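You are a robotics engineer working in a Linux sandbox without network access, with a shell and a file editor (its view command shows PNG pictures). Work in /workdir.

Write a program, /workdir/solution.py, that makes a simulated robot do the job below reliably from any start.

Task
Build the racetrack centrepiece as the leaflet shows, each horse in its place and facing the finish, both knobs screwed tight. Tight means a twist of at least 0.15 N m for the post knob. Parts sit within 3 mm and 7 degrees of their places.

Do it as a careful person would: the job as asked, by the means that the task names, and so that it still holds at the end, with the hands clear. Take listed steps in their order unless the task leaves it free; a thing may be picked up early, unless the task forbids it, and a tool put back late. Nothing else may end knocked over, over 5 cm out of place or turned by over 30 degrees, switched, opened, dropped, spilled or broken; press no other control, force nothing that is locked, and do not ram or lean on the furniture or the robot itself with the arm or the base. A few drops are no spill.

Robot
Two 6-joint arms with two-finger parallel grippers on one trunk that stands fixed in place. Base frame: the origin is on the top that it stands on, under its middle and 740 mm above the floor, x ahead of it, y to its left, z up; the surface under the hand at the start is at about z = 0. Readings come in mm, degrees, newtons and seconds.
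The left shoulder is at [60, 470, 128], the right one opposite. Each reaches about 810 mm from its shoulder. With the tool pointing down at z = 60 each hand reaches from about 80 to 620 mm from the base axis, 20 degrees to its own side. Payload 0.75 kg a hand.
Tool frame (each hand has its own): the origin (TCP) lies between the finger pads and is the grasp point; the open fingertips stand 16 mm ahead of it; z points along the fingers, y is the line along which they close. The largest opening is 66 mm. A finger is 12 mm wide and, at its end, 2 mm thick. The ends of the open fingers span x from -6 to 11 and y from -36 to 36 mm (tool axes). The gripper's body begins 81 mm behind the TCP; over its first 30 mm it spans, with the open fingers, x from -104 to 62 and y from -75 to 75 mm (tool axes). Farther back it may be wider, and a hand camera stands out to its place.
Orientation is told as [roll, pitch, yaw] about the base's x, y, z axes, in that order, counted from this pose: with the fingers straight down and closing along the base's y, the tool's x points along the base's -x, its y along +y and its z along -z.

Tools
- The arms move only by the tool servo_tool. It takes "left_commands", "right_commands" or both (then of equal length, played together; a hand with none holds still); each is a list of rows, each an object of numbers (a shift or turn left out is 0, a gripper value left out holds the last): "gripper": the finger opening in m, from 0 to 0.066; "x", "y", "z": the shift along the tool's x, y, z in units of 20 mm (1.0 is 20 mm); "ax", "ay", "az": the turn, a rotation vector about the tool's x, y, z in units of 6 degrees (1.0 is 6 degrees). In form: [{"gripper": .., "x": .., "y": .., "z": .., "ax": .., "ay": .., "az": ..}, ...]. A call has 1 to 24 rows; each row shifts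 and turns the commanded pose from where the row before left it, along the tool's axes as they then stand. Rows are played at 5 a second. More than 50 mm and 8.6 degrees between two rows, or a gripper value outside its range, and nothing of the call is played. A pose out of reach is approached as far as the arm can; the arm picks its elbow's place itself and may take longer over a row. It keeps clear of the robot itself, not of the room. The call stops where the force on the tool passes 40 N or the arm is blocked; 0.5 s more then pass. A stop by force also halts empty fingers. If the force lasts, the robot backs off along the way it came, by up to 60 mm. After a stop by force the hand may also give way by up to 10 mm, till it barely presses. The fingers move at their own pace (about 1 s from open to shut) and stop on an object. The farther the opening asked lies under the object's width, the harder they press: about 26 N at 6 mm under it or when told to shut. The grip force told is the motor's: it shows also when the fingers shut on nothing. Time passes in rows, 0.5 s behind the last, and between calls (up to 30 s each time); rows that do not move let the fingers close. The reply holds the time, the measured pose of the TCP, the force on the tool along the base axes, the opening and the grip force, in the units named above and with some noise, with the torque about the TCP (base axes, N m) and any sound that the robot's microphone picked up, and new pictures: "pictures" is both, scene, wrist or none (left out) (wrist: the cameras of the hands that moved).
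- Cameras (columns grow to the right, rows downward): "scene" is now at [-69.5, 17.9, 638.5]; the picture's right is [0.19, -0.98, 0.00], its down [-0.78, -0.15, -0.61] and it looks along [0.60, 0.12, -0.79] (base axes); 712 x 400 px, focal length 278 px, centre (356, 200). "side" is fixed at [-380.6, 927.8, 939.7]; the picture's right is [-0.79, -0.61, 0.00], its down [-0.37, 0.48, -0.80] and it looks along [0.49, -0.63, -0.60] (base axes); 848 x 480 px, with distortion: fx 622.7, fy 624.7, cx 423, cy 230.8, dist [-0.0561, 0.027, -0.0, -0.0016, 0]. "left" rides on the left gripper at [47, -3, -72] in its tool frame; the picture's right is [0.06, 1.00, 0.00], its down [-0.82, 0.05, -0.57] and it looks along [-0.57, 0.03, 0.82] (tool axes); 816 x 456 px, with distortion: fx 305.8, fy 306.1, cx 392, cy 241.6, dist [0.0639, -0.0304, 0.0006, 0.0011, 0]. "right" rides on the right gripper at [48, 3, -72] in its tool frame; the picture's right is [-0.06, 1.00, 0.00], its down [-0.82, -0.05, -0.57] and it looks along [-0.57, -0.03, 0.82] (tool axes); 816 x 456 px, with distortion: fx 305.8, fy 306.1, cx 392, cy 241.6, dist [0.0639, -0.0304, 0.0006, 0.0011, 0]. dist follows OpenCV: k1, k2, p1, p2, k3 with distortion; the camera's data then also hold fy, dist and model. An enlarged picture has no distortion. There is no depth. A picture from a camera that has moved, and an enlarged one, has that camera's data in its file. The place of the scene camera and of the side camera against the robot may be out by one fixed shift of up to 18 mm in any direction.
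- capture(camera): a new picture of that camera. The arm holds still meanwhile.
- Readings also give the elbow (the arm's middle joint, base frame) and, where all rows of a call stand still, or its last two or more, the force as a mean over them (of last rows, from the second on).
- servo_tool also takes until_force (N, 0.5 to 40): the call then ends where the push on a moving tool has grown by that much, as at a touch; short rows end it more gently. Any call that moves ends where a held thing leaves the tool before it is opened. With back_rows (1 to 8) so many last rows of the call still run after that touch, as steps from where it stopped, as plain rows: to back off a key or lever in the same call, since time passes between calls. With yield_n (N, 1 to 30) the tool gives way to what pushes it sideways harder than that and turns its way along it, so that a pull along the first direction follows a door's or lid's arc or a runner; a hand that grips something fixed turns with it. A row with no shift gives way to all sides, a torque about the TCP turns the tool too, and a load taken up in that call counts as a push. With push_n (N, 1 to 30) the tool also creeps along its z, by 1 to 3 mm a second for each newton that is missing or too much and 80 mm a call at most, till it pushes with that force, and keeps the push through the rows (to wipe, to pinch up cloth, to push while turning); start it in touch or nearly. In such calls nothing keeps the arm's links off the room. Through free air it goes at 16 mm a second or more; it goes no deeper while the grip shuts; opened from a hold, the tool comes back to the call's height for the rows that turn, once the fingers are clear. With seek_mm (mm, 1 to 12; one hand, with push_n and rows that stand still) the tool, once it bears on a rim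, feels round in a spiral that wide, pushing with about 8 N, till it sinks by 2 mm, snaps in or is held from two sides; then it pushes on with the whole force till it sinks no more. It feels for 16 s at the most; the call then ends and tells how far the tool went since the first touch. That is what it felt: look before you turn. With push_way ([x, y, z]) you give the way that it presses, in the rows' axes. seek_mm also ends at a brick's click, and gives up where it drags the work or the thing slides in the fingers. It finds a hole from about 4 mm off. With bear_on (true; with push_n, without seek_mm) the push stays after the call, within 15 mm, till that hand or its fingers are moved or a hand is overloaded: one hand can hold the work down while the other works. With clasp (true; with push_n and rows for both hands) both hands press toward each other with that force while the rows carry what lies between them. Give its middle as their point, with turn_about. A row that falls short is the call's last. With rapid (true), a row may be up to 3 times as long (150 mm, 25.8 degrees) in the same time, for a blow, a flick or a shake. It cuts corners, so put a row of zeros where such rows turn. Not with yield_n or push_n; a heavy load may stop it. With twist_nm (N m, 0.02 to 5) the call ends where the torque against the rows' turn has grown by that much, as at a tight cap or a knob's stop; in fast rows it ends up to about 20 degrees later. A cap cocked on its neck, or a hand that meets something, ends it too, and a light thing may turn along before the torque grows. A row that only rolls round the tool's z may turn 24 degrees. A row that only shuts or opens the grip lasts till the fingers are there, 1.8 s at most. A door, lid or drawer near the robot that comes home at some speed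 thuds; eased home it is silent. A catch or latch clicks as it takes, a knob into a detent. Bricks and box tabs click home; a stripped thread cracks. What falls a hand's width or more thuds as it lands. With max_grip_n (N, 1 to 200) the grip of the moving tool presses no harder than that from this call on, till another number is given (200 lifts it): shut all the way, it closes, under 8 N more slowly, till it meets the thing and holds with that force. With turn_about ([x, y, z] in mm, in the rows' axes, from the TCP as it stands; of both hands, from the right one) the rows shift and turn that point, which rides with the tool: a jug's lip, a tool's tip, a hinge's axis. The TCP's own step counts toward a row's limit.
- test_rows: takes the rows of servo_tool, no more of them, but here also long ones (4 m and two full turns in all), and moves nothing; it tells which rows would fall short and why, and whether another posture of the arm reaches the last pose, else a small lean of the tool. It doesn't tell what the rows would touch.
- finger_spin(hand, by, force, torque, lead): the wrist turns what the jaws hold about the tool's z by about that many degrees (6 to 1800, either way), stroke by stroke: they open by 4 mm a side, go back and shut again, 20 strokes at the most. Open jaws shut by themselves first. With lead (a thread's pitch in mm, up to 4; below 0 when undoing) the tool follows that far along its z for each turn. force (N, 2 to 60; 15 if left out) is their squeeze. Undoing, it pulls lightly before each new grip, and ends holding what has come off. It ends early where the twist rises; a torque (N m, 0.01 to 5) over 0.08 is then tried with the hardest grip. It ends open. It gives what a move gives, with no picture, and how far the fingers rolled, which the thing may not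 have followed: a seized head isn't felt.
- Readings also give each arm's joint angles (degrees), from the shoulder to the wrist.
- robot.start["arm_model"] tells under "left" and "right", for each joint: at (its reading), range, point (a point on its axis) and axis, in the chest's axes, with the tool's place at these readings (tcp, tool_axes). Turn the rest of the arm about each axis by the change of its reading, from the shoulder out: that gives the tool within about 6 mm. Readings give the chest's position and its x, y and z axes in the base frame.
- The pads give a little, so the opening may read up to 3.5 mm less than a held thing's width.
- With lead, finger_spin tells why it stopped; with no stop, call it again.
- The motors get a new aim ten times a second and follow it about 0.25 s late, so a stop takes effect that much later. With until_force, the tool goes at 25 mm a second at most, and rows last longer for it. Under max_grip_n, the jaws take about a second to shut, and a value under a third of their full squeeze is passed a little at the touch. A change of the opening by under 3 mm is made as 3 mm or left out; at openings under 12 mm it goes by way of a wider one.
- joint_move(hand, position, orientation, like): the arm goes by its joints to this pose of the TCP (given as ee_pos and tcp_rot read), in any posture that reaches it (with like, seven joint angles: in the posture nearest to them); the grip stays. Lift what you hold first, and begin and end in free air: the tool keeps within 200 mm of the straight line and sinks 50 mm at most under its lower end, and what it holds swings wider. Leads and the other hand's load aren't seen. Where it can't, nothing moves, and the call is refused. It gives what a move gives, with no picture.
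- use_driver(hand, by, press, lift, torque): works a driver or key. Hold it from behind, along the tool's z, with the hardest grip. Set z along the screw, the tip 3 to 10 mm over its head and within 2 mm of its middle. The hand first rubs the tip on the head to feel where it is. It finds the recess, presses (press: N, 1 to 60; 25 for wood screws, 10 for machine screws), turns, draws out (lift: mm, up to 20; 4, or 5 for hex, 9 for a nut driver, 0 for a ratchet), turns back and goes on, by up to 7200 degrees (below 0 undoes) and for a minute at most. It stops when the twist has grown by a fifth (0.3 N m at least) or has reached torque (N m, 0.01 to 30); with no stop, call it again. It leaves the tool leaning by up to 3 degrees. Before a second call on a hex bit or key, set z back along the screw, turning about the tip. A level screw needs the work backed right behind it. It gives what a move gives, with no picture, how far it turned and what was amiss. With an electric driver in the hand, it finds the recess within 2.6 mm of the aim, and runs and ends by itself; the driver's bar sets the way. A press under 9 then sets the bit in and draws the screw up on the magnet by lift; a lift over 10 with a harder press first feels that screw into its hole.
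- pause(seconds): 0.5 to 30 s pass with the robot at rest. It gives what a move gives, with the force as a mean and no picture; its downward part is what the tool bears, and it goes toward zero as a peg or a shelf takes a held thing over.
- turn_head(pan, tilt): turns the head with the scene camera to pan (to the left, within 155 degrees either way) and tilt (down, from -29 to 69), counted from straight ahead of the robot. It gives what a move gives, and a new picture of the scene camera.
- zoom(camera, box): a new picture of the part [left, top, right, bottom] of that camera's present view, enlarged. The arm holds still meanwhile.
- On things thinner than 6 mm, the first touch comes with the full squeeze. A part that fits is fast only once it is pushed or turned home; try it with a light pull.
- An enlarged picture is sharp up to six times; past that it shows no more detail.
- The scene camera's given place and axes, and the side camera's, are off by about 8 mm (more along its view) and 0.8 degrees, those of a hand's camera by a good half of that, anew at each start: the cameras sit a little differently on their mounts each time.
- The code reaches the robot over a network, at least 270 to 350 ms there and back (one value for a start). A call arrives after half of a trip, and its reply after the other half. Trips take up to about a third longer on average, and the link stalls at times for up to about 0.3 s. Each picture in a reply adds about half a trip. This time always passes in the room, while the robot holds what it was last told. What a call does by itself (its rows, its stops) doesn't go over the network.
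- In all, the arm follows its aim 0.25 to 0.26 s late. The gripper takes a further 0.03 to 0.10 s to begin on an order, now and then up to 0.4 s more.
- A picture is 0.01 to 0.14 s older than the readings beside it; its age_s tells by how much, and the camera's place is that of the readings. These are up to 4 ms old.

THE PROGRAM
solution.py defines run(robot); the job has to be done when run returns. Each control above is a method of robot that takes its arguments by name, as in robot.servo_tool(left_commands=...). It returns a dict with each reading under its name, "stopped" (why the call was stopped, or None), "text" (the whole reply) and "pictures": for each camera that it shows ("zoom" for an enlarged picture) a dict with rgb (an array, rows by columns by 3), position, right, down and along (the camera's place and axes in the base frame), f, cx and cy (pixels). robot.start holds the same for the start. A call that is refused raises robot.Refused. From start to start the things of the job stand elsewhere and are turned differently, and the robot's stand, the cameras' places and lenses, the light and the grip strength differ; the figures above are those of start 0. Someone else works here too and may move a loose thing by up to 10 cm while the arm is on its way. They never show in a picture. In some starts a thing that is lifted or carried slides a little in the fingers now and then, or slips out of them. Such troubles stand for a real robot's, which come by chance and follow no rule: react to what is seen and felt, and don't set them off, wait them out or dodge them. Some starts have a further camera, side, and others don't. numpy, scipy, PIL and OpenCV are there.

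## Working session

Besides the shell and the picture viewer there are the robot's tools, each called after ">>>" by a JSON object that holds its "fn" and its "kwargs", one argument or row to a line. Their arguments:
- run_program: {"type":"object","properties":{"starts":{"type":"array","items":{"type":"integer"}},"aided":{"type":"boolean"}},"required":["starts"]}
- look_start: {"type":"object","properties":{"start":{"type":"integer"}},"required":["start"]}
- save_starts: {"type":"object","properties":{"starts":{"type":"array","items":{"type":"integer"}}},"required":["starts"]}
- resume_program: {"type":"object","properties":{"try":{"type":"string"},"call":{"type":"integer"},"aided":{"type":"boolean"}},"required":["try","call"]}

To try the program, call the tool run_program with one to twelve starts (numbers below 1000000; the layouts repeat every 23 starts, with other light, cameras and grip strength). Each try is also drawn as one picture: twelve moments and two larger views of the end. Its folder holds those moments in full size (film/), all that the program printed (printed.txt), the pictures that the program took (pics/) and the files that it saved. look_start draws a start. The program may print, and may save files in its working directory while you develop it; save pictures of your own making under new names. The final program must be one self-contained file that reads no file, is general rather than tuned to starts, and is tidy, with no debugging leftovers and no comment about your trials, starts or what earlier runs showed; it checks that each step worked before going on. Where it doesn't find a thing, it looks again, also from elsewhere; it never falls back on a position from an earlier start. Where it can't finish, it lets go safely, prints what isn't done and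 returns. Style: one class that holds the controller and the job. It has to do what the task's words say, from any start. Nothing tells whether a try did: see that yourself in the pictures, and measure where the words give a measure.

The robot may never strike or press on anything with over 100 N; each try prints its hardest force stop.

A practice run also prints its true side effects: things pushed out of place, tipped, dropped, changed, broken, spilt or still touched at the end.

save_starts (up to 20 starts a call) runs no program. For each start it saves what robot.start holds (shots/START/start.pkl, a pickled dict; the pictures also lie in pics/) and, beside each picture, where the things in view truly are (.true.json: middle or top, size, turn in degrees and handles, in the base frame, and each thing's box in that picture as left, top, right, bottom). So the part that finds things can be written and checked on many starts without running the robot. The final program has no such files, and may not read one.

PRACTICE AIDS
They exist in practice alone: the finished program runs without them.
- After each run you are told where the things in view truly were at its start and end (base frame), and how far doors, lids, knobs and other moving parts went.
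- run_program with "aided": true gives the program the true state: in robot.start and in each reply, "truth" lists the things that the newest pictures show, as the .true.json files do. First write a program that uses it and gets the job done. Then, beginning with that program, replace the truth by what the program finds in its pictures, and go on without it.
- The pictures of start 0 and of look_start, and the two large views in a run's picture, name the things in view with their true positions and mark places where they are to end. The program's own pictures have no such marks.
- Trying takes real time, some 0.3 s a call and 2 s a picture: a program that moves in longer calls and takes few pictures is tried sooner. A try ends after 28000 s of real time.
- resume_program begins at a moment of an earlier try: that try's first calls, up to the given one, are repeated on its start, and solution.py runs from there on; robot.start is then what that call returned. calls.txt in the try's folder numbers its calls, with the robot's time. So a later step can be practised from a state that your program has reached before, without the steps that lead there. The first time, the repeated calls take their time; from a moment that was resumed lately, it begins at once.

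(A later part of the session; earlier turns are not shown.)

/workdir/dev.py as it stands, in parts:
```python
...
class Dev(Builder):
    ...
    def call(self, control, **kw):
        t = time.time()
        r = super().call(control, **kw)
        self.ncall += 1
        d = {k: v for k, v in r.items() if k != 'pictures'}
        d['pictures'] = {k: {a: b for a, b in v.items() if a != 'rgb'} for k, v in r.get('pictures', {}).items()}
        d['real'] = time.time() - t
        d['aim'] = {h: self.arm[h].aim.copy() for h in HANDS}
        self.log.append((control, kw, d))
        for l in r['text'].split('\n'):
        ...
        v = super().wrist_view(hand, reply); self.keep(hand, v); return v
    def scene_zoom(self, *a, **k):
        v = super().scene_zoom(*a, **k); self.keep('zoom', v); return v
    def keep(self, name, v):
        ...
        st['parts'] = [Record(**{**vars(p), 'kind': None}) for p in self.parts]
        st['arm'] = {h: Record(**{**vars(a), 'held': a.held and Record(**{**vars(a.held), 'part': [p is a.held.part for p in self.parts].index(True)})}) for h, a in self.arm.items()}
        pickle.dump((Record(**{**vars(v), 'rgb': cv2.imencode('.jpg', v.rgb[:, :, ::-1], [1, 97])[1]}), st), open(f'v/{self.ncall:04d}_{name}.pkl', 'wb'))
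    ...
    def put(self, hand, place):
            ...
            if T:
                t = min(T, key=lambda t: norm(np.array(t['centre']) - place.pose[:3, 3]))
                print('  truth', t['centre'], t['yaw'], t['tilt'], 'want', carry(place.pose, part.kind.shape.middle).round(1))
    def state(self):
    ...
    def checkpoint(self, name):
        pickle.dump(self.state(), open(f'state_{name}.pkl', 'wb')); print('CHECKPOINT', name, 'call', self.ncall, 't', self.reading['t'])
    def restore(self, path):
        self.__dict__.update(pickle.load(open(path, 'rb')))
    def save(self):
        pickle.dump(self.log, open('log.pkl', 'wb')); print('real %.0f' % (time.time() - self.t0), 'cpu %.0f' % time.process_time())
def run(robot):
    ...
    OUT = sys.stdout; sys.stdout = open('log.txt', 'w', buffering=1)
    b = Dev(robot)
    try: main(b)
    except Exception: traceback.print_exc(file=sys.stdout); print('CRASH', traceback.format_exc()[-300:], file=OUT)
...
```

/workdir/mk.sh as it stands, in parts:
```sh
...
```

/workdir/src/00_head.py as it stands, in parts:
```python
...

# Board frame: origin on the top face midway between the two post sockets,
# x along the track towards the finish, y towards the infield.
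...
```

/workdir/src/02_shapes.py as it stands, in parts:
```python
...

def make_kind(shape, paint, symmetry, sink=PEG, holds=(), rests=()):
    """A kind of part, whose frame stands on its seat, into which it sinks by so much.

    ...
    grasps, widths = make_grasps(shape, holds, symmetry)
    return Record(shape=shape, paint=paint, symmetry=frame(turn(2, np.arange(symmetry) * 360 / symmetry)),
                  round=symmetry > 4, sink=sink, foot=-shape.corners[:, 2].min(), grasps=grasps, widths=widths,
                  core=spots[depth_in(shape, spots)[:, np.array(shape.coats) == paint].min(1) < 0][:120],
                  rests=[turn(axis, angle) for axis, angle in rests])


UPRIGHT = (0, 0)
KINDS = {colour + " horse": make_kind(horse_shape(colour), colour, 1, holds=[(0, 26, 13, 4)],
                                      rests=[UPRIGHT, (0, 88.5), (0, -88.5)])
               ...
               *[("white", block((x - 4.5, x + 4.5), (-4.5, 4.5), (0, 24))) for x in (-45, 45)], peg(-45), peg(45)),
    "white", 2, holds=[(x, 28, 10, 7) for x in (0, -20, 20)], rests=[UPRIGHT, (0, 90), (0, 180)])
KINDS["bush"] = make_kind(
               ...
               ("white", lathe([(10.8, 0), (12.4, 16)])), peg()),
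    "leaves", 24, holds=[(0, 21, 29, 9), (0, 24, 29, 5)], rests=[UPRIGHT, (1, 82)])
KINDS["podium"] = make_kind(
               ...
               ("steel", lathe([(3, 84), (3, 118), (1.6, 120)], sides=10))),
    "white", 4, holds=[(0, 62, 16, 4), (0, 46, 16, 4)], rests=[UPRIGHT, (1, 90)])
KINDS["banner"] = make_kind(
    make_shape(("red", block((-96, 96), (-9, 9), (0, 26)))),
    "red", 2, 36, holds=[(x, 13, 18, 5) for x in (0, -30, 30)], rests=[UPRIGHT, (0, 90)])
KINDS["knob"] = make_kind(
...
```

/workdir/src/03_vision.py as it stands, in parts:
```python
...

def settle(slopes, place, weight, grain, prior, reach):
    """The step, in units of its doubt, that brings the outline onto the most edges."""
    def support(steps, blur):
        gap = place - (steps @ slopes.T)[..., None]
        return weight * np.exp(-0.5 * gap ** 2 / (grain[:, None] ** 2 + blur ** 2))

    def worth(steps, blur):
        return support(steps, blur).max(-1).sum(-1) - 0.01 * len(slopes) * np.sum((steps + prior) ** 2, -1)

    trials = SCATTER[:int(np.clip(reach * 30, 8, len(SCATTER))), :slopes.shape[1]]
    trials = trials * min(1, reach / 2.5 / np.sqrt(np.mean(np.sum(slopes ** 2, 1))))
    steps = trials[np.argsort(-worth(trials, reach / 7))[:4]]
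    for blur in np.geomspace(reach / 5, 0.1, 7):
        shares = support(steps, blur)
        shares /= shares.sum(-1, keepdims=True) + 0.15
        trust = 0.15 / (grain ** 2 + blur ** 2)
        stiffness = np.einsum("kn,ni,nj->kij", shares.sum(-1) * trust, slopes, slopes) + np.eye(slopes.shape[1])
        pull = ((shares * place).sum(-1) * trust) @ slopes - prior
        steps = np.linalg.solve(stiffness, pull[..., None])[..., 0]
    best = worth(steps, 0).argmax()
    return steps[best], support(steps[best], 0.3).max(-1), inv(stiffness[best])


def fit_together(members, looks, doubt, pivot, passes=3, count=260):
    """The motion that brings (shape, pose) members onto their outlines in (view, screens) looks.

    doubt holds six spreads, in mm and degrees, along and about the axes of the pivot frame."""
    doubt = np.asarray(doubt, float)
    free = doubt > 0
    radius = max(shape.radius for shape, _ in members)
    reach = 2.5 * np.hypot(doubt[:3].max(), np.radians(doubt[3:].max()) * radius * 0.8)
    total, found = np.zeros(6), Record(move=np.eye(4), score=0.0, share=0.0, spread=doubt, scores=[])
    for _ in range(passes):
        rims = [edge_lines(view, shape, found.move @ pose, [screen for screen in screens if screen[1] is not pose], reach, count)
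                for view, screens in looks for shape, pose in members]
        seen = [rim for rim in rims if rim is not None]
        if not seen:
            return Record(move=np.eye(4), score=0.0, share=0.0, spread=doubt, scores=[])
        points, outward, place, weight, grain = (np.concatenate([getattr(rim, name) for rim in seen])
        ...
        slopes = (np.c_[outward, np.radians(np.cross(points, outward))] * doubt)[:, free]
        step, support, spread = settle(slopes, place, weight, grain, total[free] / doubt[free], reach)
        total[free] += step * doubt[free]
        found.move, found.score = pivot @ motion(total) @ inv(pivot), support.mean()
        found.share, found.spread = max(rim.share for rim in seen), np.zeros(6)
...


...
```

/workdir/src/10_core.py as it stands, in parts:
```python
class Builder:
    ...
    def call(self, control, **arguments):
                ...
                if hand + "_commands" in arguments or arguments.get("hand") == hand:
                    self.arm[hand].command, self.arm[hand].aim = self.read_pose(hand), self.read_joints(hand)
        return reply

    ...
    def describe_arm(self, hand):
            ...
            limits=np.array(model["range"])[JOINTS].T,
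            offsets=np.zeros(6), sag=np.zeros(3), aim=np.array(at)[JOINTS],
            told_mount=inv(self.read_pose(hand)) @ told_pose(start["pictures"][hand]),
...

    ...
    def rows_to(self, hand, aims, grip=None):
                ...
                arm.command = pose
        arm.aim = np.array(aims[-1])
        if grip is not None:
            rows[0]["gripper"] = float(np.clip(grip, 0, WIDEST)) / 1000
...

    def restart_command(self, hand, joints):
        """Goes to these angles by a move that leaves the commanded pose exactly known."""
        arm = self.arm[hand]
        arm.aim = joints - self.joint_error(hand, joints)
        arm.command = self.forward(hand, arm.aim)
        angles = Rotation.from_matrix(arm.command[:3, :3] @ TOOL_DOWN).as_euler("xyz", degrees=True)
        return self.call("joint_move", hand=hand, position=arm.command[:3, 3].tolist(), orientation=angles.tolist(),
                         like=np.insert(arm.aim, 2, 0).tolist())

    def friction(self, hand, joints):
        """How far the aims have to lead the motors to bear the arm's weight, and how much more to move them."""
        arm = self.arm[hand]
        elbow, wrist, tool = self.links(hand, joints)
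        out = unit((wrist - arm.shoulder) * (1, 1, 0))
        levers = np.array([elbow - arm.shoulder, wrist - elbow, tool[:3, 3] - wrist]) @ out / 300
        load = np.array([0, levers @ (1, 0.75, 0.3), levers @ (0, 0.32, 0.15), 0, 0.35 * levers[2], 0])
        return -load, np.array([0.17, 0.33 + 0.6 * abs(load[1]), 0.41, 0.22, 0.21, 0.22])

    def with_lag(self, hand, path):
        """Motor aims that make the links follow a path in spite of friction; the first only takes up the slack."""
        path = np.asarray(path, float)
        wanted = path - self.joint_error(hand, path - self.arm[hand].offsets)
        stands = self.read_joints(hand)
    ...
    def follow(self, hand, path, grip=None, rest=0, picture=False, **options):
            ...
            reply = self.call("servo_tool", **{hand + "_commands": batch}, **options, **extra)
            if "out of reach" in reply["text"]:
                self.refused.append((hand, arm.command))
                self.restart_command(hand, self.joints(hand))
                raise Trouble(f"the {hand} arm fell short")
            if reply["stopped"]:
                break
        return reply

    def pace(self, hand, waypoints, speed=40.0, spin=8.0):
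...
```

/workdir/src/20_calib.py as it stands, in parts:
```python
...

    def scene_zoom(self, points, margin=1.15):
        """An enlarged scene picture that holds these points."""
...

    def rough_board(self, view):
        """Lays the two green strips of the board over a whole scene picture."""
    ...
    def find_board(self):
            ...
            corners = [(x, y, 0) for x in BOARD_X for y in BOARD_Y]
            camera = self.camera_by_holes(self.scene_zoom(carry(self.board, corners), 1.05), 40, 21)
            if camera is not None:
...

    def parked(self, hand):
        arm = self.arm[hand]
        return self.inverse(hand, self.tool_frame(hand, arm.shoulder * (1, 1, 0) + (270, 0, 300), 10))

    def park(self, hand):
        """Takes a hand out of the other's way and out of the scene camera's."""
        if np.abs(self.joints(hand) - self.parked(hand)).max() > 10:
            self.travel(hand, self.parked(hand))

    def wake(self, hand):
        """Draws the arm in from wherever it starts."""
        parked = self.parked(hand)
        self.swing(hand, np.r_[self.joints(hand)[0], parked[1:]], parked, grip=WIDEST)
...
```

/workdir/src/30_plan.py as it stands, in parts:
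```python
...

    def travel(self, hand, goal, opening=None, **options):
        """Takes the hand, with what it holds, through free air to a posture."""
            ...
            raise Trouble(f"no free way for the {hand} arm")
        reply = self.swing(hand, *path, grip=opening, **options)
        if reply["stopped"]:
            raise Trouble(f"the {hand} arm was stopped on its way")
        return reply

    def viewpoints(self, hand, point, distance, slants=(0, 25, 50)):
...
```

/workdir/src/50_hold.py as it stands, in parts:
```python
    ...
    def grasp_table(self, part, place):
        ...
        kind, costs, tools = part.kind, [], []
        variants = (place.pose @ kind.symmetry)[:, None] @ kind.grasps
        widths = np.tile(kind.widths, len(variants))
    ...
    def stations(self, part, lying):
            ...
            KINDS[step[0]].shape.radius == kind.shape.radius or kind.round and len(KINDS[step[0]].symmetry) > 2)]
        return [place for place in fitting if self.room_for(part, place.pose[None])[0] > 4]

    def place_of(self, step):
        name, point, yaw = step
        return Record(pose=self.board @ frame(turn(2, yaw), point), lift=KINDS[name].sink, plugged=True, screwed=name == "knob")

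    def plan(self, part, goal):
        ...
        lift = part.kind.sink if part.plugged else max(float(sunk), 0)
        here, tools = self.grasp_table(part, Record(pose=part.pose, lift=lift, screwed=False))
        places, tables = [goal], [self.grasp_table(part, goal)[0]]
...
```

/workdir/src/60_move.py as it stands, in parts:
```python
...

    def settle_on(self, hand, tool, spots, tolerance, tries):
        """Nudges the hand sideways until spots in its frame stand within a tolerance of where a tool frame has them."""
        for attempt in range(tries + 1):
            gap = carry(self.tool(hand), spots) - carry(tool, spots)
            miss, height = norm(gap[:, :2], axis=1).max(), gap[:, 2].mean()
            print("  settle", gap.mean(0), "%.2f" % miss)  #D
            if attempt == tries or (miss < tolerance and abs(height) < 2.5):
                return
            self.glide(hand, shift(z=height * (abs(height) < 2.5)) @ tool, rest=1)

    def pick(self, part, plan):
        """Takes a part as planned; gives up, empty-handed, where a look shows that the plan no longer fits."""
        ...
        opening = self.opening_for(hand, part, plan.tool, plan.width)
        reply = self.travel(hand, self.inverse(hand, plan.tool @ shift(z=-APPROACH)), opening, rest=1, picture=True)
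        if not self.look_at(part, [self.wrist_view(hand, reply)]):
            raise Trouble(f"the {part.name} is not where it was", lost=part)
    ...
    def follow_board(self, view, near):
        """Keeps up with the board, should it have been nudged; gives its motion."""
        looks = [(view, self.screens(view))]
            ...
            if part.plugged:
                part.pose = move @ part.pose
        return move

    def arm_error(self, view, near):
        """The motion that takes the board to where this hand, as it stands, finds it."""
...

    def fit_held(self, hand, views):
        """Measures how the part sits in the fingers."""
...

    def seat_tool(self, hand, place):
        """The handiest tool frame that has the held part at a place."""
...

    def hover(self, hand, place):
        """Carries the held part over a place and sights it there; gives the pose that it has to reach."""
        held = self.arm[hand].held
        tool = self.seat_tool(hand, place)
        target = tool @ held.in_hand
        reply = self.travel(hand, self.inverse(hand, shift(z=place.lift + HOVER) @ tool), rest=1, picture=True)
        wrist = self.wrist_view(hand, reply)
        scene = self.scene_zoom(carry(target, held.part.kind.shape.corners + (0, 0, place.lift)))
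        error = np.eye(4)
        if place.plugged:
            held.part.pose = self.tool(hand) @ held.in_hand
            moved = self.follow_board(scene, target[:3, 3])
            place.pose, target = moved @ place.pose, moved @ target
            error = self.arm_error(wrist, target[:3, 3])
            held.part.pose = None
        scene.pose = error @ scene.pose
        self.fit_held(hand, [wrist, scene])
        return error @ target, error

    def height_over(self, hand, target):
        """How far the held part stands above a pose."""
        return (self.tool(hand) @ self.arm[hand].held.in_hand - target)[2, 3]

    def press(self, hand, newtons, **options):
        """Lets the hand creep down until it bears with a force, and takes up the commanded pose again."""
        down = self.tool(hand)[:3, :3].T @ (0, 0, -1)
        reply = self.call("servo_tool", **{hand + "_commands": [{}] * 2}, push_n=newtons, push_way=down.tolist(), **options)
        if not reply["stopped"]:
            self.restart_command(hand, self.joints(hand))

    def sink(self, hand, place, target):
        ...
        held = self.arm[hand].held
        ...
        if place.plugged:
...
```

```bash
cd /workdir && grep -n "PLAN bush" -A16 runs/011_start6/log.txt | cut -c1-170 | head -60; grep -h "truth" runs/011_start6/log.txt runs/011_start0/log.txt runs/011_start4/log.txt runs/011_start31/log.txt
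```

```text
168:PLAN bush right slant 30 cost 2.4 at [ 100.16 -267.13   11.71] to [439.3   56.63  19.97] t 423.9
169-[184] pick
170-  look bush 0.61 1.00 [ 0.02 -1.19  0.63  0.    0.    0.  ]
171-  settle [ 0.09 -2.22 -0.28] 2.22
172-  settle [ 0.19 -1.67 -0.59] 1.68
173-  grip 27.6 of 29
174-[189] put
175-  board [(87, 0.58), (34, 0.98), (109, 0.76), (176, 0.5)] [-0.46  0.63  0.    0.    0.    0.18]
176-  error [(81, 0.37), (23, 0.9), (105, 0.58)] [ 0.58  0.79 -0.49 -0.02  0.11 -0.12] [0.14 0.26 0.31 0.19 0.19 0.12]
177-  held [(83, 0.53), (63, 0.63)] [ 0.41 -0.06  0.02  0.75  0.09  0.23] [0.25 0.23 0.43 1.17 0.83 0.95]
178-  settle [-0.33 -0.38 -1.59] 0.51
179-  dip [-0.62  1.02  9.57] [-1.8, -2.5, 6.6]
180-  SEEK [-0.95  0.04  1.45] [-0.9, -1.8, 9.1] None
181-  sunk [-0.87  0.82  1.26] [3.1, 2.1, 11.2]
182-  board [(97, 0.51), (20, 0.98), (110, 0.74), (177, 0.47)] [0.71 1.82 0.   0.   0.   0.17]
183-  put [(125, 0.55), (120, 0.65)] [ 1.61 -0.42  2.9  -1.22  0.15  0.07]
184-  truth [438.0, 58.0, 37.0] -109.0 2 want [438.8  57.3  34.6]
--
186:PLAN bush right slant 30 cost 2.6 at [ 440.28 -306.62   11.13] to [438.84  57.27  19.97] t 475.7
187-[200] pick
188-  look bush 0.63 1.00 [-1.05  0.93  0.93  0.    0.   -0.  ]
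189-  settle [-0.54  0.22 -0.45] 0.58
190-  grip 27.2 of 29
191-[204] put
192-  board [(102, 0.48), (34, 0.59), (110, 0.74), (176, 0.48)] [-0.13  0.62  0.    0.    0.    0.06]
193-  error [(57, 0.05), (24, 0.92), (114, 0.54)] [ 0.21  0.13 -0.57 -0.03  0.09 -0.02] [0.16 0.32 0.41 0.19 0.2  0.13]
194-  held [(80, 0.67), (63, 0.32)] [-0.62  0.03  0.11  0.51  0.62  0.15] [0.27 0.22 0.44 1.18 1.   0.96]
195-  settle [13.76 -9.15  2.77] 16.53
196-  settle [13.38 -9.36  2.74] 16.33
197-  settle [13.7  -8.41  2.69] 16.07
198-  dip [14.8  -7.03 17.33] [7.1, -3.6, 14.1]
199-STOP 211 servo_tool stopped in row 2 (right hand): it sank and bears again, or is held from two sides; the commanded pose is now the measured one
200-  SEEK [ 8.44 -8.82 11.62] [2.8, 1.7, 5.8] stopped in row 2 (right hand): it sank and bears again, or is held from two sides; the commanded pose is now the measured o
201-  board [(113, 0.46), (56, 0.63), (110, 0.76), (177, 0.46)] [-1.16  6.36  0.    0.    0.    0.83]
202-  error [(90, 0.29), (24, 0.87), (122, 0.6)] [ 0.2   0.59 -0.27  0.04  0.11 -0.01] [0.14 0.25 0.34 0.19 0.19 0.12]
  truth [331.0, 86.0, 40.0] -92.0 0 want [331.7  85.9  40.5]
  truth [258.0, 19.0, 40.0] -92.0 0 want [259.7  18.1  40.5]
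  truth [362.0, -11.0, 40.0] -92.0 0 want [363.6 -10.2  40.5]
  truth [288.0, -103.0, 40.0] -92.0 0 want [ 290.5 -102.9   40.5]
  truth [392.0, -69.0, 32.0] 88.0 0 want [393.7 -68.6  31.5]
  truth [222.0, -62.0, 32.0] -92.0 0 want [224.1 -63.2  31.5]
  truth [398.0, 66.0, 32.0] -92.0 0 want [398.1  66.2  31.5]
  truth [228.0, 73.0, 32.0] -92.0 0 want [228.7  71.7  31.5]
  truth [438.0, 58.0, 37.0] -109.0 2 want [438.8  57.3  34.6]
  truth [437.0, 66.0, 35.0] -99.0 1 want [437.7  64.4  34.6]
  truth [332.0, 1.0, 40.0] -93.0 0 want [334.2  -2.7  40.4]
  truth [376.0, 190.0, 40.0] -93.0 0 want [382.6 184.7  40.4]
  truth [303.0, 123.0, 40.0] -93.0 0 want [308.  120.   40.4]
  truth [407.0, 92.0, 40.0] -93.0 0 want [410.8  87.5  40.4]
  truth [332.0, 2.0, 40.0] -93.0 0 want [334.   -2.3  40.4]
  truth [431.0, 23.0, 25.0] -109.0 89 want [438.6  27.9  31.4]
  truth [431.0, 22.0, 25.0] -109.0 90 want [438.6  27.9  31.4]
  truth [430.0, 30.0, 31.0] 68.0 76 want [438.6  27.9  31.4]
  truth [342.0, 133.0, 40.0] -89.0 0 want [343.1 132.8  40.6]
  truth [335.0, -72.0, 75.0] 92.0 0 want [335.7 -72.3  74.1]
  truth [167.0, -81.0, 100.0] -178.0 4 want [166.5 -78.6  74.1]
```

```bash
cd /workdir && python3 - <<'E'
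import re
p='src/03_vision.py'; s=open(p).read()
a=s.index('def settle('); b=s.index('def fit_together(')
s=s[:a]+'''def settle(slopes, place, weight, grain, prior, reach):
    """The step, in units of its doubt, that brings the outline onto the most edges.

    Points that alone tell about some way to move, such as the ends of a bar, get a louder voice."""
    count, size = slopes.shape
    firmness, ways = np.linalg.eigh(slopes.T @ slopes + np.eye(size))
    voice = np.sum((slopes @ ways) ** 2 / firmness, 1)
    voice = 0.5 / count + 0.5 * voice / voice.sum()

    def support(steps, blur):
        gap = place - (steps @ slopes.T)[..., None]
        return weight * np.exp(-0.5 * gap ** 2 / (grain[:, None] ** 2 + blur ** 2))

    def worth(steps, blur):
        return support(steps, blur).max(-1) @ voice - 0.008 * np.sum((steps + prior) ** 2, -1)

    def descend(steps, blurs):
        for blur in blurs:
            shares = support(steps, blur)
            shares /= shares.sum(-1, keepdims=True) + 0.15
            trust = 0.15 / (grain ** 2 + blur ** 2)
            stiffness = np.einsum("kn,ni,nj->kij", shares.sum(-1) * trust, slopes, slopes) + np.eye(size)
            pull = ((shares * place).sum(-1) * trust) @ slopes - prior
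            steps = np.linalg.solve(stiffness, pull[..., None])[..., 0]
        best = worth(steps, 0).argmax()
        return steps[best], inv(stiffness[best])

    trials = SCATTER[:int(np.clip(reach * 30, 8, len(SCATTER))), :size]
    trials = trials * min(1, reach / 2.5 / np.sqrt(np.mean(np.sum(slopes ** 2, 1))))
    step, spread = descend(trials[np.argsort(-worth(trials, reach / 7))[:4]], np.geomspace(reach / 5, 0.1, 7))
    if reach > 3:
        scans = step + ways.T[:, None] * np.linspace(-3, 3, 25)[:, None]
        peaks = scans[np.arange(size), worth(scans, reach / 20).argmax(1)]
        step, spread = descend(np.r_[[step], peaks], (0.7, 0.4, 0.2, 0.1))
    return step, support(step, 0.3).max(-1), voice, spread


'''+s[b:]
s=s.replace('''step, support, spread = settle(''','''step, support, voice, spread = settle(''')
s=s.replace('''inv(pivot), support.mean()''','''inv(pivot), support @ voice''')
open(p,'w').write(s)
E
./mk.sh tmp/e.py
cat > tmp/t14.py <<'E'
import sys,time; sys.path.insert(0,'tmp')
from ov import *
ims=[]
run=sys.argv[1]
for n in map(int,sys.argv[2:]):
    import glob
    fs=[glob.glob(f'{run}/v/{k:04d}_*.pkl')[0] for k in (n,n+1)]
    b,w=loadv(fs[0]); _,z=loadv(fs[1])
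    h=[h for h in HANDS if b.arm[h].held][0]; held=b.arm[h].held; tool=b.tool(h)
    looks=[(v,b.screens(v)) for v in (w,z)]; shape=held.part.kind.shape; pivot=tool@shift(z=10)
    t=time.time()
    starts=[pivot@motion(s)@inv(pivot)@tool@held.in_hand for s in [(0,)*6]+[np.eye(6)[k]*v*sg for k,v in ((0,8),(2,8),(4,12)) for sg in (-1,1)]]
    fits=[fit_shape(shape,p,looks,(3,1,3,2,4,1),pivot,passes=4) for p in starts]
    for f in fits: print(n,'%.2f'%f.score,f.scores,amount(inv(pivot)@f.pose@inv(tool@held.in_hand)@pivot))
    print(time.time()-t)
    f=max(fits,key=lambda f:f.score)
    for v in (w,z):
        H,W=v.rgb.shape[:2]; ims.append(draw(v,[(shape,f.pose,(0,255,255))],b.screens(v),size=(500,400),count=600))
mont(ims,'tmp/a.png',4)
E
python3 tmp/t14.py runs/011_start24 79 89
```

```text
79 0.90 [(193, 0.95), (109, 0.83)] [-5.93 -0.27 -2.08  0.8   0.16 -0.11]
79 0.90 [(192, 0.95), (109, 0.83)] [-6.44 -0.28 -1.56  0.78 -0.01 -0.13]
79 0.72 [(180, 0.91), (122, 0.6)] [ 6.9  -0.31 -3.54  0.99  0.14 -0.14]
79 0.89 [(195, 0.94), (110, 0.83)] [-5.55 -0.27 -2.53  0.77  0.32 -0.09]
79 0.90 [(192, 0.95), (109, 0.83)] [-6.42 -0.29 -1.49  0.82 -0.04 -0.14]
79 0.77 [(187, 0.92), (112, 0.65)] [-2.21 -0.31 -2.16  0.88 -0.98 -0.11]
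79 0.90 [(193, 0.95), (109, 0.83)] [-5.84 -0.27 -2.19  0.82  0.22 -0.1 ]
0.42392897605895996
89 0.66 [(155, 0.74), (128, 0.63)] [-0.42  0.74 -5.47  3.05  2.97 -0.07]
89 0.91 [(160, 0.95), (119, 0.83)] [-7.87  0.92 -6.21  3.35  5.76  0.02]
89 0.57 [(152, 0.6), (136, 0.58)] [ 5.41  0.4  -2.69  2.39 -0.58 -0.29]
89 0.91 [(160, 0.95), (119, 0.82)] [-7.13  0.94 -6.95  3.34  5.96  0.06]
89 0.57 [(158, 0.54), (119, 0.63)] [ 1.1   0.2   0.58  2.24 -1.15 -0.38]
89 0.57 [(155, 0.57), (128, 0.6)] [ 3.5   0.23 -0.38  2.16 -1.4  -0.39]
89 0.91 [(160, 0.95), (119, 0.82)] [-7.37  0.94 -6.67  3.32  5.9   0.05]
0.39598870277404785
```

View /workdir/tmp/a.png

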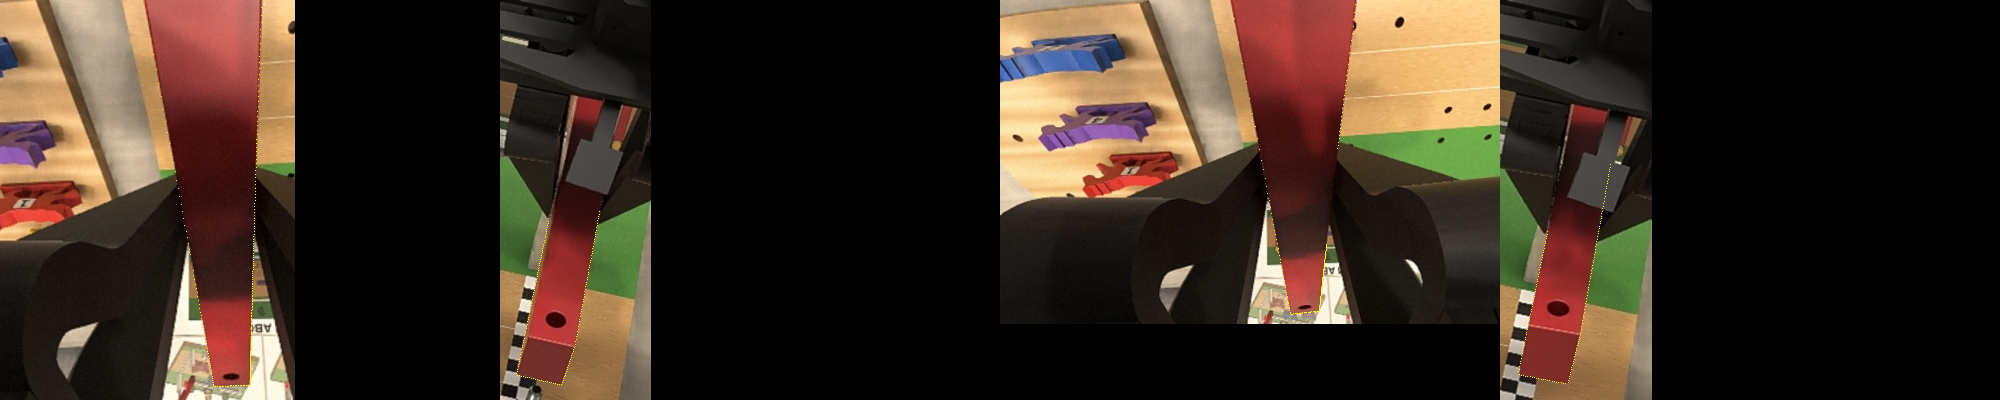

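```bash
cd /workdir && python3 - <<'E'
def sub(p,*pairs):
    s=open(p).read()
    for a,b in pairs:
        assert s.count(a)==1,(p,a,s.count(a))
        s=s.replace(a,b)
    open(p,'w').write(s)
def between(p,a,b,new):
    s=open(p).read(); i=s.index(a); j=s.index(b,i) if b else len(s)
    open(p,'w').write(s[:i]+new+s[j:])
open('tmp/ed.py','w').write('''
def sub(p,*pairs):
    s=open(p).read()
    for a,b in pairs:
        assert s.count(a)==1,(p,a,s.count(a))
        s=s.replace(a,b)
    open(p,'w').write(s)
def between(p,a,b,new):
    s=open(p).read(); i=s.index(a); j=s.index(b,i) if b else len(s)
    open(p,'w').write(s[:i]+new+s[j:])
''')
p='src/10_core.py'
sub(p,('self.arm[hand].command, self.arm[hand].aim = self.read_pose(hand), self.read_joints(hand)','self.arm[hand].command = self.read_pose(hand)'),
 ('offsets=np.zeros(6), sag=np.zeros(3), aim=np.array(at)[JOINTS],','offsets=np.zeros(6), sag=np.zeros(3), picture=start["pictures"][hand],'),
 ('        arm.aim = np.array(aims[-1])\n',''))
between(p,'    def restart_command','    def friction','''    def restart_command(self, hand, joints):
        """A short move by the joints, after which the commanded pose is exactly known; tells whether it was made."""
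        arm = self.arm[hand]
        aim = self.with_lag(hand, [joints])[-1]
        before, arm.command = arm.command, self.forward(hand, aim)
        angles = Rotation.from_matrix(arm.command[:3, :3] @ TOOL_DOWN).as_euler("xyz", degrees=True)
        try:
            self.call("joint_move", hand=hand, position=arm.command[:3, 3].tolist(), orientation=angles.tolist(),
                      like=np.insert(aim, 2, 0).tolist())
        except self.robot.Refused as refusal:
            print("  REFUSED", str(refusal)[:150])  #D
            arm.command = before
            return False
        return True

    def nudge(self, hand, pose):
        """Moves the tool by a few millimetres through free air, as exactly as the arm can."""
        joints = self.inverse(hand, pose)
        if np.isnan(joints).any() or not self.restart_command(hand, joints):
            self.glide(hand, pose, speed=5, rest=1)

''')
sub(p,('''            if "out of reach" in reply["text"]:
                self.refused.append((hand, arm.command))
                self.restart_command(hand, self.joints(hand))
                raise Trouble(f"the {hand} arm fell short")
            if reply["stopped"]:
                break
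        return reply
''','''            short = "out of reach" in reply["text"]
            if short:
                self.refused.append((hand, arm.command))
            if short or reply["stopped"]:
                self.restart_command(hand, self.joints(hand))
                break
        self.check_hold(hand)
        if short:
            raise Trouble(f"the {hand} arm fell short")
        return reply

    def check_hold(self, hand):
        arm = self.arm[hand]
        if arm.held and self.opening(hand) < 0.3 * arm.held.width:
            part, arm.held = arm.held.part, None
            raise Trouble(f"the {part.name} slipped out", lost=part)
'''))
p='src/20_calib.py'
between(p,'    def scene_zoom','    def rough_board','''    def hand_view(self, hand, picture):
        return make_view(picture, self.tool(hand) @ self.arm[hand].mount)

    def wrist_view(self, hand, reply=None):
        reply = reply if reply and hand in reply.get("pictures", {}) else self.call("capture", camera=hand)
        return self.hand_view(hand, reply["pictures"][hand])

    def zoom(self, camera, points, margin=1.15):
        """An enlarged picture that holds these points."""
        whole = self.overview if camera == "scene" else self.hand_view(camera, self.arm[camera].picture)
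        pixels = project(whole, points)
        size = np.array(whole.rgb.shape[1::-1])
        half = np.clip((np.ptp(pixels, axis=0) * margin / size).max(), 1 / 6, 1) * size / 2
        middle = np.clip((pixels.min(0) + pixels.max(0)) / 2, half, size - half)
        box = np.r_[np.floor(middle - half), np.ceil(middle + half)].clip(0, np.r_[size, size])
        return make_view(self.call("zoom", camera=camera, box=[int(edge) for edge in box])["pictures"]["zoom"], whole.pose)

''')
sub(p,('self.scene_zoom(carry(self.board, corners), 1.05)','self.zoom("scene", carry(self.board, corners), 1.05)'))
between(p,'    def parked','    def park(','''    def parked(self, hand):
        """A posture beside the work in which the hand's camera watches the board, once that has been found."""
        arm = self.arm[hand]
        if self.board is None:
            return self.inverse(hand, self.tool_frame(hand, arm.shoulder * (1, 1, 0) + (270, 0, 300), 10))
        middle = carry(self.board, (-130, 0, 0))
        side = np.sign(arm.shoulder[1])
        point = np.array([330, side * max(abs(arm.shoulder[1]), side * middle[1] + 430), 280])
        lean = angle_between(middle - point - (0, 0, 70), (0, 0, -1)) - 55
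        return self.inverse(hand, frame(turn(2, heading(middle - point)) @ turn(1, -lean) @ TOOL_DOWN, point))

''')
sub('src/30_plan.py',('''        reply = self.swing(hand, *path, grip=opening, **options)
        if reply["stopped"]:
            raise Trouble(f"the {hand} arm was stopped on its way")
        return reply
''','''        if self.swing(hand, *path, grip=opening)["stopped"]:
            raise Trouble(f"the {hand} arm was stopped on its way")
        self.restart_command(hand, goal)
'''),('def travel(self, hand, goal, opening=None, **options):','def travel(self, hand, goal, opening=None):'))
p='src/02_shapes.py'
sub(p,('def make_kind(shape, paint, symmetry, sink=PEG, holds=(), rests=()):','def make_kind(shape, paint, symmetry, sink=PEG, span=0, holds=(), rests=()):'),
 ('into which it sinks by so much.','into which it sinks by so much at x = +-span.'),
 ('''    return Record(shape=shape, paint=paint, symmetry=frame(turn(2, np.arange(symmetry) * 360 / symmetry)),
                  round=symmetry > 4, sink=sink, foot=-shape.corners[:, 2].min(), grasps=grasps, widths=widths,
''','''    foot = -shape.corners[:, 2].min()
    return Record(shape=shape, paint=paint, symmetry=frame(turn(2, np.arange(symmetry) * 360 / symmetry)),
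                  round=symmetry > 4, sink=sink, foot=foot, feet=np.array([(-span, 0, -foot), (span, 0, -foot)]),
                  grasps=grasps, widths=widths,
'''),
 ('colour, 1, holds','colour, 1, span=17, holds'),('"white", 2, holds','"white", 2, span=45, holds'),
 ('"white", 4, holds=[(0, 62, 16, 4), (0, 46, 16, 4)]','"white", 4, span=7, holds=[(0, 62, 16, 4), (0, 46, 16, 4)]'),('"red", 2, 36, holds','"red", 2, 36, span=85, holds'),
 ('holds=[(0, 21, 29, 9), (0, 24, 29, 5)]','holds=[(0, 25, 29, 6)]'))
sub('dev.py',("        d['aim'] = {h: self.arm[h].aim.copy() for h in HANDS}\n",""),
 ('''    def scene_zoom(self, *a, **k):
        v = super().scene_zoom(*a, **k); self.keep('zoom', v); return v''','''    def zoom(self, cam, *a, **k):
        v = super().zoom(cam, *a, **k); self.keep('z' + cam, v); return v'''),
 ("Record(**{**vars(a), 'held'","Record(**{**vars(a), 'picture': None, 'held'"),
 ("    b = Dev(robot)\n","""    if 'RESUME' in globals():
        b = Dev.__new__(Dev); b.robot = robot; b.log = []; b.t0 = time.time(); b.restore(RESUME); b.reading.update(robot.start)
    else: b = Dev(robot)
"""),
 ("pickle.dump(self.state(), open(f'state_{name}.pkl', 'wb'))","pickle.dump({**self.state(), 'reading': {k: x for k, x in self.reading.items() if k != 'pictures'}}, open(f'state_{name}.pkl', 'wb'))"),
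 ("        self.__dict__.update(pickle.load(open(path, 'rb')))\n","        self.__dict__.update(pickle.load(open(path, 'rb')))\n        for p in self.parts: p.kind = KINDS[p.name]\n"),
 ("        r = super().call(control, **kw)\n        self.ncall += 1\n","        self.ncall += 1\n        r = super().call(control, **kw)\n"))
p='src/60_move.py'
between(p,'    def settle_on','    def pick(','''    def settle_on(self, hand, tool, spots, tolerance, tries):
        """Nudges the hand until spots in its frame stand, seen from above, where a tool frame has them."""
        for attempt in range(tries + 1):
            gap = carry(self.tool(hand), spots) - carry(tool, spots)
            miss, height = norm(gap[:, :2], axis=1).max(), gap[:, 2].mean()
            print("  settle", gap.mean(0), "%.2f" % miss)  #D
            if attempt == tries or (miss < tolerance and abs(height) < 2.5):
                return
            self.nudge(hand, tool)

''')
sub(p,('''        reply = self.travel(hand, self.inverse(hand, plan.tool @ shift(z=-APPROACH)), opening, rest=1, picture=True)
        if not self.look_at(part, [self.wrist_view(hand, reply)]):''','''        self.travel(hand, self.inverse(hand, plan.tool @ shift(z=-APPROACH)), opening)
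        if not self.look_at(part, [self.wrist_view(hand)]):'''))
between(p,'    def fit_held','    def seat_tool','''    def views_round(self, hand, points, on_board):
        """Views of some points from this hand, the head and the other hand, and where this hand finds the board."""
        wrist, scene, watch = self.wrist_view(hand), self.zoom("scene", points), self.zoom(OTHER[hand], points)
        error = np.eye(4)
        if on_board:
            near = np.r_[points.mean(0)[:2], self.board[2, 3]]
            self.follow_board(scene, near)
            error = self.view_error(wrist, near, 1.5)
            scene.pose, watch.pose = error @ scene.pose, error @ inv(self.view_error(watch, near, 3.0)) @ watch.pose
        return [wrist, scene, watch], error

    def fit_held(self, hand, views):
        """Measures how the part sits in the fingers, between which it may have slid or swung."""
        held, tool = self.arm[hand].held, self.tool(hand)
        looks = [(view, self.screens(view, [held.part])) for view in views]
        shape, pivot = held.part.kind.shape, tool @ shift(z=10)
        fits = [fit_shape(shape, pivot @ motion(slip) @ shift(z=-10) @ held.in_hand, looks, (3, 1, 3, 2, 4, 1), pivot, passes=4)
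                for slip in SLIPS]
        fit = max(fits, key=lambda fit: fit.score - 0.01 * (fit is not fits[0]))
        print("  held %.2f" % fit.score, fit.scores, amount(inv(pivot) @ fit.pose @ inv(tool @ held.in_hand) @ pivot), fit.spread)  #D
        far = fit_shape(shape, fit.pose, looks[1:], (0.8, 0.8, 0.5, 0, 0, 0), passes=2)  #D
        print("    far", far.scores, (far.pose - fit.pose)[:3, 3], far.spread[:3])  #D
        held.in_hand = inv(tool) @ fit.pose

    def sight(self, hand, place, twist):
        """Measures the held part afresh; gives the pose that it has to reach, as this hand finds it."""
        held = self.arm[hand].held
        part = held.part
        part.pose = self.tool(hand) @ held.in_hand
        points = np.concatenate([carry(pose, part.kind.shape.corners) for pose in (part.pose, self.pose_of(place))])
        views, held.error = self.views_round(hand, points, place.plugged)
        part.pose = None
        self.check_hold(hand)
        self.fit_held(hand, views)
        return held.error @ self.pose_of(place) @ twist

''')
between(p,'    def arm_error','    def views_round','''    def view_error(self, view, near, slack):
        """The motion that takes the board to where a hand's camera finds it."""
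        fit = fit_together(self.landmarks(near), [(view, self.screens(view))], (slack, slack, 1.0, 0.2, 0.2, 0.3),
                           shift(*near), 4, 500)
        print("  error", fit.scores, amount(shift(*-near) @ fit.move @ shift(*near)), fit.spread[:3])  #D
        return fit.move if fit.score > 0.3 else np.eye(4)

''')
sub(p,('''should it have been nudged; gives its motion."""''','''should it have been nudged."""'''),('''                part.pose = move @ part.pose
        return move
''','''                part.pose = move @ part.pose
'''))
between(p,'    def seat_tool',None,'''    def hover(self, hand, place):
        """Carries the held part over a place; gives the turn, of those that suit the part, that is handiest there."""
        held = self.arm[hand].held
        twists = held.part.kind.symmetry
        tools = self.pose_of(place) @ twists @ inv(held.in_hand)
        cost = self.hold_costs(hand, self.world(hand), tools, np.full(len(tools), held.width), place.lift)
        cost += np.nan_to_num(np.abs(self.inverse(hand, tools) - self.joints(hand))[:, 5]) / 900
        if np.isinf(cost.min()):
            raise Trouble(f"the {held.part.name} is held awkwardly")
        self.travel(hand, self.inverse(hand, shift(z=place.lift + HOVER) @ tools[cost.argmin()]))
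        return twists[cost.argmin()]

    def feet_off(self, hand, target):
        """How far the held part's feet are from a pose: the worst miss sideways, the least and the greatest height."""
        held = self.arm[hand].held
        gap = carry(self.tool(hand) @ held.in_hand, held.part.kind.feet) - carry(target, held.part.kind.feet)
        return norm(gap[:, :2], axis=1).max(), gap[:, 2].min(), gap[:, 2].max()

    def dip(self, hand, place, target, attempt):
        """Lines the held part up just over its seat and lowers it a little way in; later attempts aim round about."""
        held = self.arm[hand].held
        lowest = self.feet_off(hand, target)[1]
        if lowest < place.lift + 2:
            self.glide(hand, shift(z=place.lift + 4 - lowest) @ self.tool(hand), speed=6)
        aside = turn(2, 137.5 * attempt) @ (0.3 * np.sqrt(max(attempt - 1, 0)), 0, 0)
        above = shift(*aside[:2], place.lift + 2.5) @ target @ inv(held.in_hand)
        if norm(amount(inv(self.tool(hand)) @ above)) > 16:
            self.glide(hand, shift(z=5) @ above, speed=8)
        self.nudge(hand, above)
        self.settle_on(hand, above, carry(held.in_hand, held.part.kind.feet), 0.5 if held.part.name == "post" else 0.9, 3)
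        self.glide(hand, shift(z=-7) @ above, speed=3.5, rest=1)
        print("  dip", (self.tool(hand) @ held.in_hand - target)[:3, 3], self.reading[hand + "_force"])  #D

    def insert(self, hand, place, twist):
        """Brings the held part home into its seat, looking after each move at how it stands."""
        held = self.arm[hand].held
        dips = pushes = 0
        while dips < 10:
            target = self.sight(hand, place, twist)
            miss, _, height = self.feet_off(hand, target)
            print("  [%d] OFF miss %.2f height %.2f" % (self.ncall, miss, height), amount(inv(target) @ self.tool(hand) @ held.in_hand))  #D
            if place.screwed and dips:  #D
                return target  #D
            if height > place.lift - 2 or miss > 3:
                self.dip(hand, place, target, dips)
                dips, pushes = dips + 1, 0
            elif height < 1.2 or pushes == 2:
                return target
            else:
                pushes += 1
                self.glide(hand, shift(z=-2.5 * pushes) @ target @ inv(held.in_hand), speed=5, rest=1)
                print("  push", (self.tool(hand) @ held.in_hand - target)[:3, 3], self.reading[hand + "_force"])  #D
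        raise Trouble(f"the {held.part.name} does not go in")

    def release(self, hand):
        """Opens the fingers and draws them back."""
        held, self.arm[hand].held = self.arm[hand].held, None
        self.grip(hand, self.opening_for(hand, held.part, self.tool(hand), held.width) - 4)
        self.back_off(hand, rest=1)

    def put(self, hand, place):
        """Sets the held part at a place and checks that it sits there."""
        held = self.arm[hand].held
        part, twist = held.part, self.hover(hand, place)
        if place.plugged:
            target = self.insert(hand, place, twist)
        else:
            target = self.sight(hand, place, twist)
            self.glide(hand, shift(z=-2) @ target @ inv(held.in_hand), speed=5, rest=1)
        if place.screwed:
            self.screw(hand, target)
        self.release(hand)
        part.pose = self.pose_of(place) @ twist
        views, error = self.views_round(hand, carry(part.pose, part.kind.shape.corners), place.plugged)
        part.pose = self.pose_of(place) @ twist
        looks = [(view, self.screens(view, [part])) for view in views]
        fit = fit_shape(part.kind.shape, error @ part.pose, looks, (1.5, 1.5, 2, 2, 2, 1.5), passes=4)
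        off = amount(inv(error @ part.pose) @ fit.pose)
        print("  put %.2f" % fit.score, fit.scores, off)  #D
        if fit.score < 0.4 or (place.plugged and (norm(off[:3]) > 4 or norm(off[3:5]) > 6)):
            raise Trouble(f"the {part.name} does not sit", lost=part)
        part.plugged = place.plugged

    def screw(self, hand, target):
        self.checkpoint("knob%d" % self.ncall)  #D
        print(self.reading["text"][-400:])  #D
        for _ in range(4):  #D
            before = self.tool(hand)  #D
            reply = self.call("finger_spin", hand=hand, by=1080, lead=1.5, torque=0.25)  #D
            print("SPIN", amount(inv(before) @ self.tool(hand)), reply["t"], reply["stopped"], [l for l in reply["text"].split("\\n") if not l.startswith(("left_", "right_", "chest", "head"))], [t for t in reply.get("truth", []) if "knob" in t["name"]])  #D
        self.restart_command(hand, self.joints(hand))  #D
''')
sub('src/00_head.py',('# Board frame:','''# Ways in which a part may have shifted between the fingers: along the tool's x and z, and about its y.
SLIPS = np.array([(x, 0, z, 0, swing, 0) for swing in (0, -12, 12) for x, z in ((0, 0), (-7, 0), (7, 0), (0, -7), (0, 7))])

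# Board frame:'''))
p='src/50_hold.py'
sub(p,('variants = (place.pose @ kind.symmetry)','variants = (self.pose_of(place) @ kind.symmetry)'),
 ('self.room_for(part, place.pose[None])','self.room_for(part, self.pose_of(place)[None])'),
 ('''        return Record(pose=self.board @ frame(turn(2, yaw), point), lift=KINDS[name].sink, plugged=True, screwed=name == "knob")
''','''        return Record(pose=frame(turn(2, yaw), point), lift=KINDS[name].sink, plugged=True, screwed=name == "knob")

    def pose_of(self, place):
        """A place in the base frame; those on the board go with it."""
        return self.board @ place.pose if place.plugged else place.pose
'''),('Record(pose=part.pose, lift=lift, screwed=False)','Record(pose=part.pose, lift=lift, plugged=False, screwed=False)'))
sub('src/70_job.py',('plan.place.pose[:3, 3]','self.pose_of(plan.place)[:3, 3]'))
sub('dev.py',('- place.pose[:3, 3]','- self.pose_of(place)[:3, 3]'),('carry(place.pose, part','carry(self.pose_of(place), part'))
E
grep -n "scene_zoom\|arm_error\|\.aim\b" src/*.py dev.py; ./mkx.sh e9
```

```text
(no output)
```

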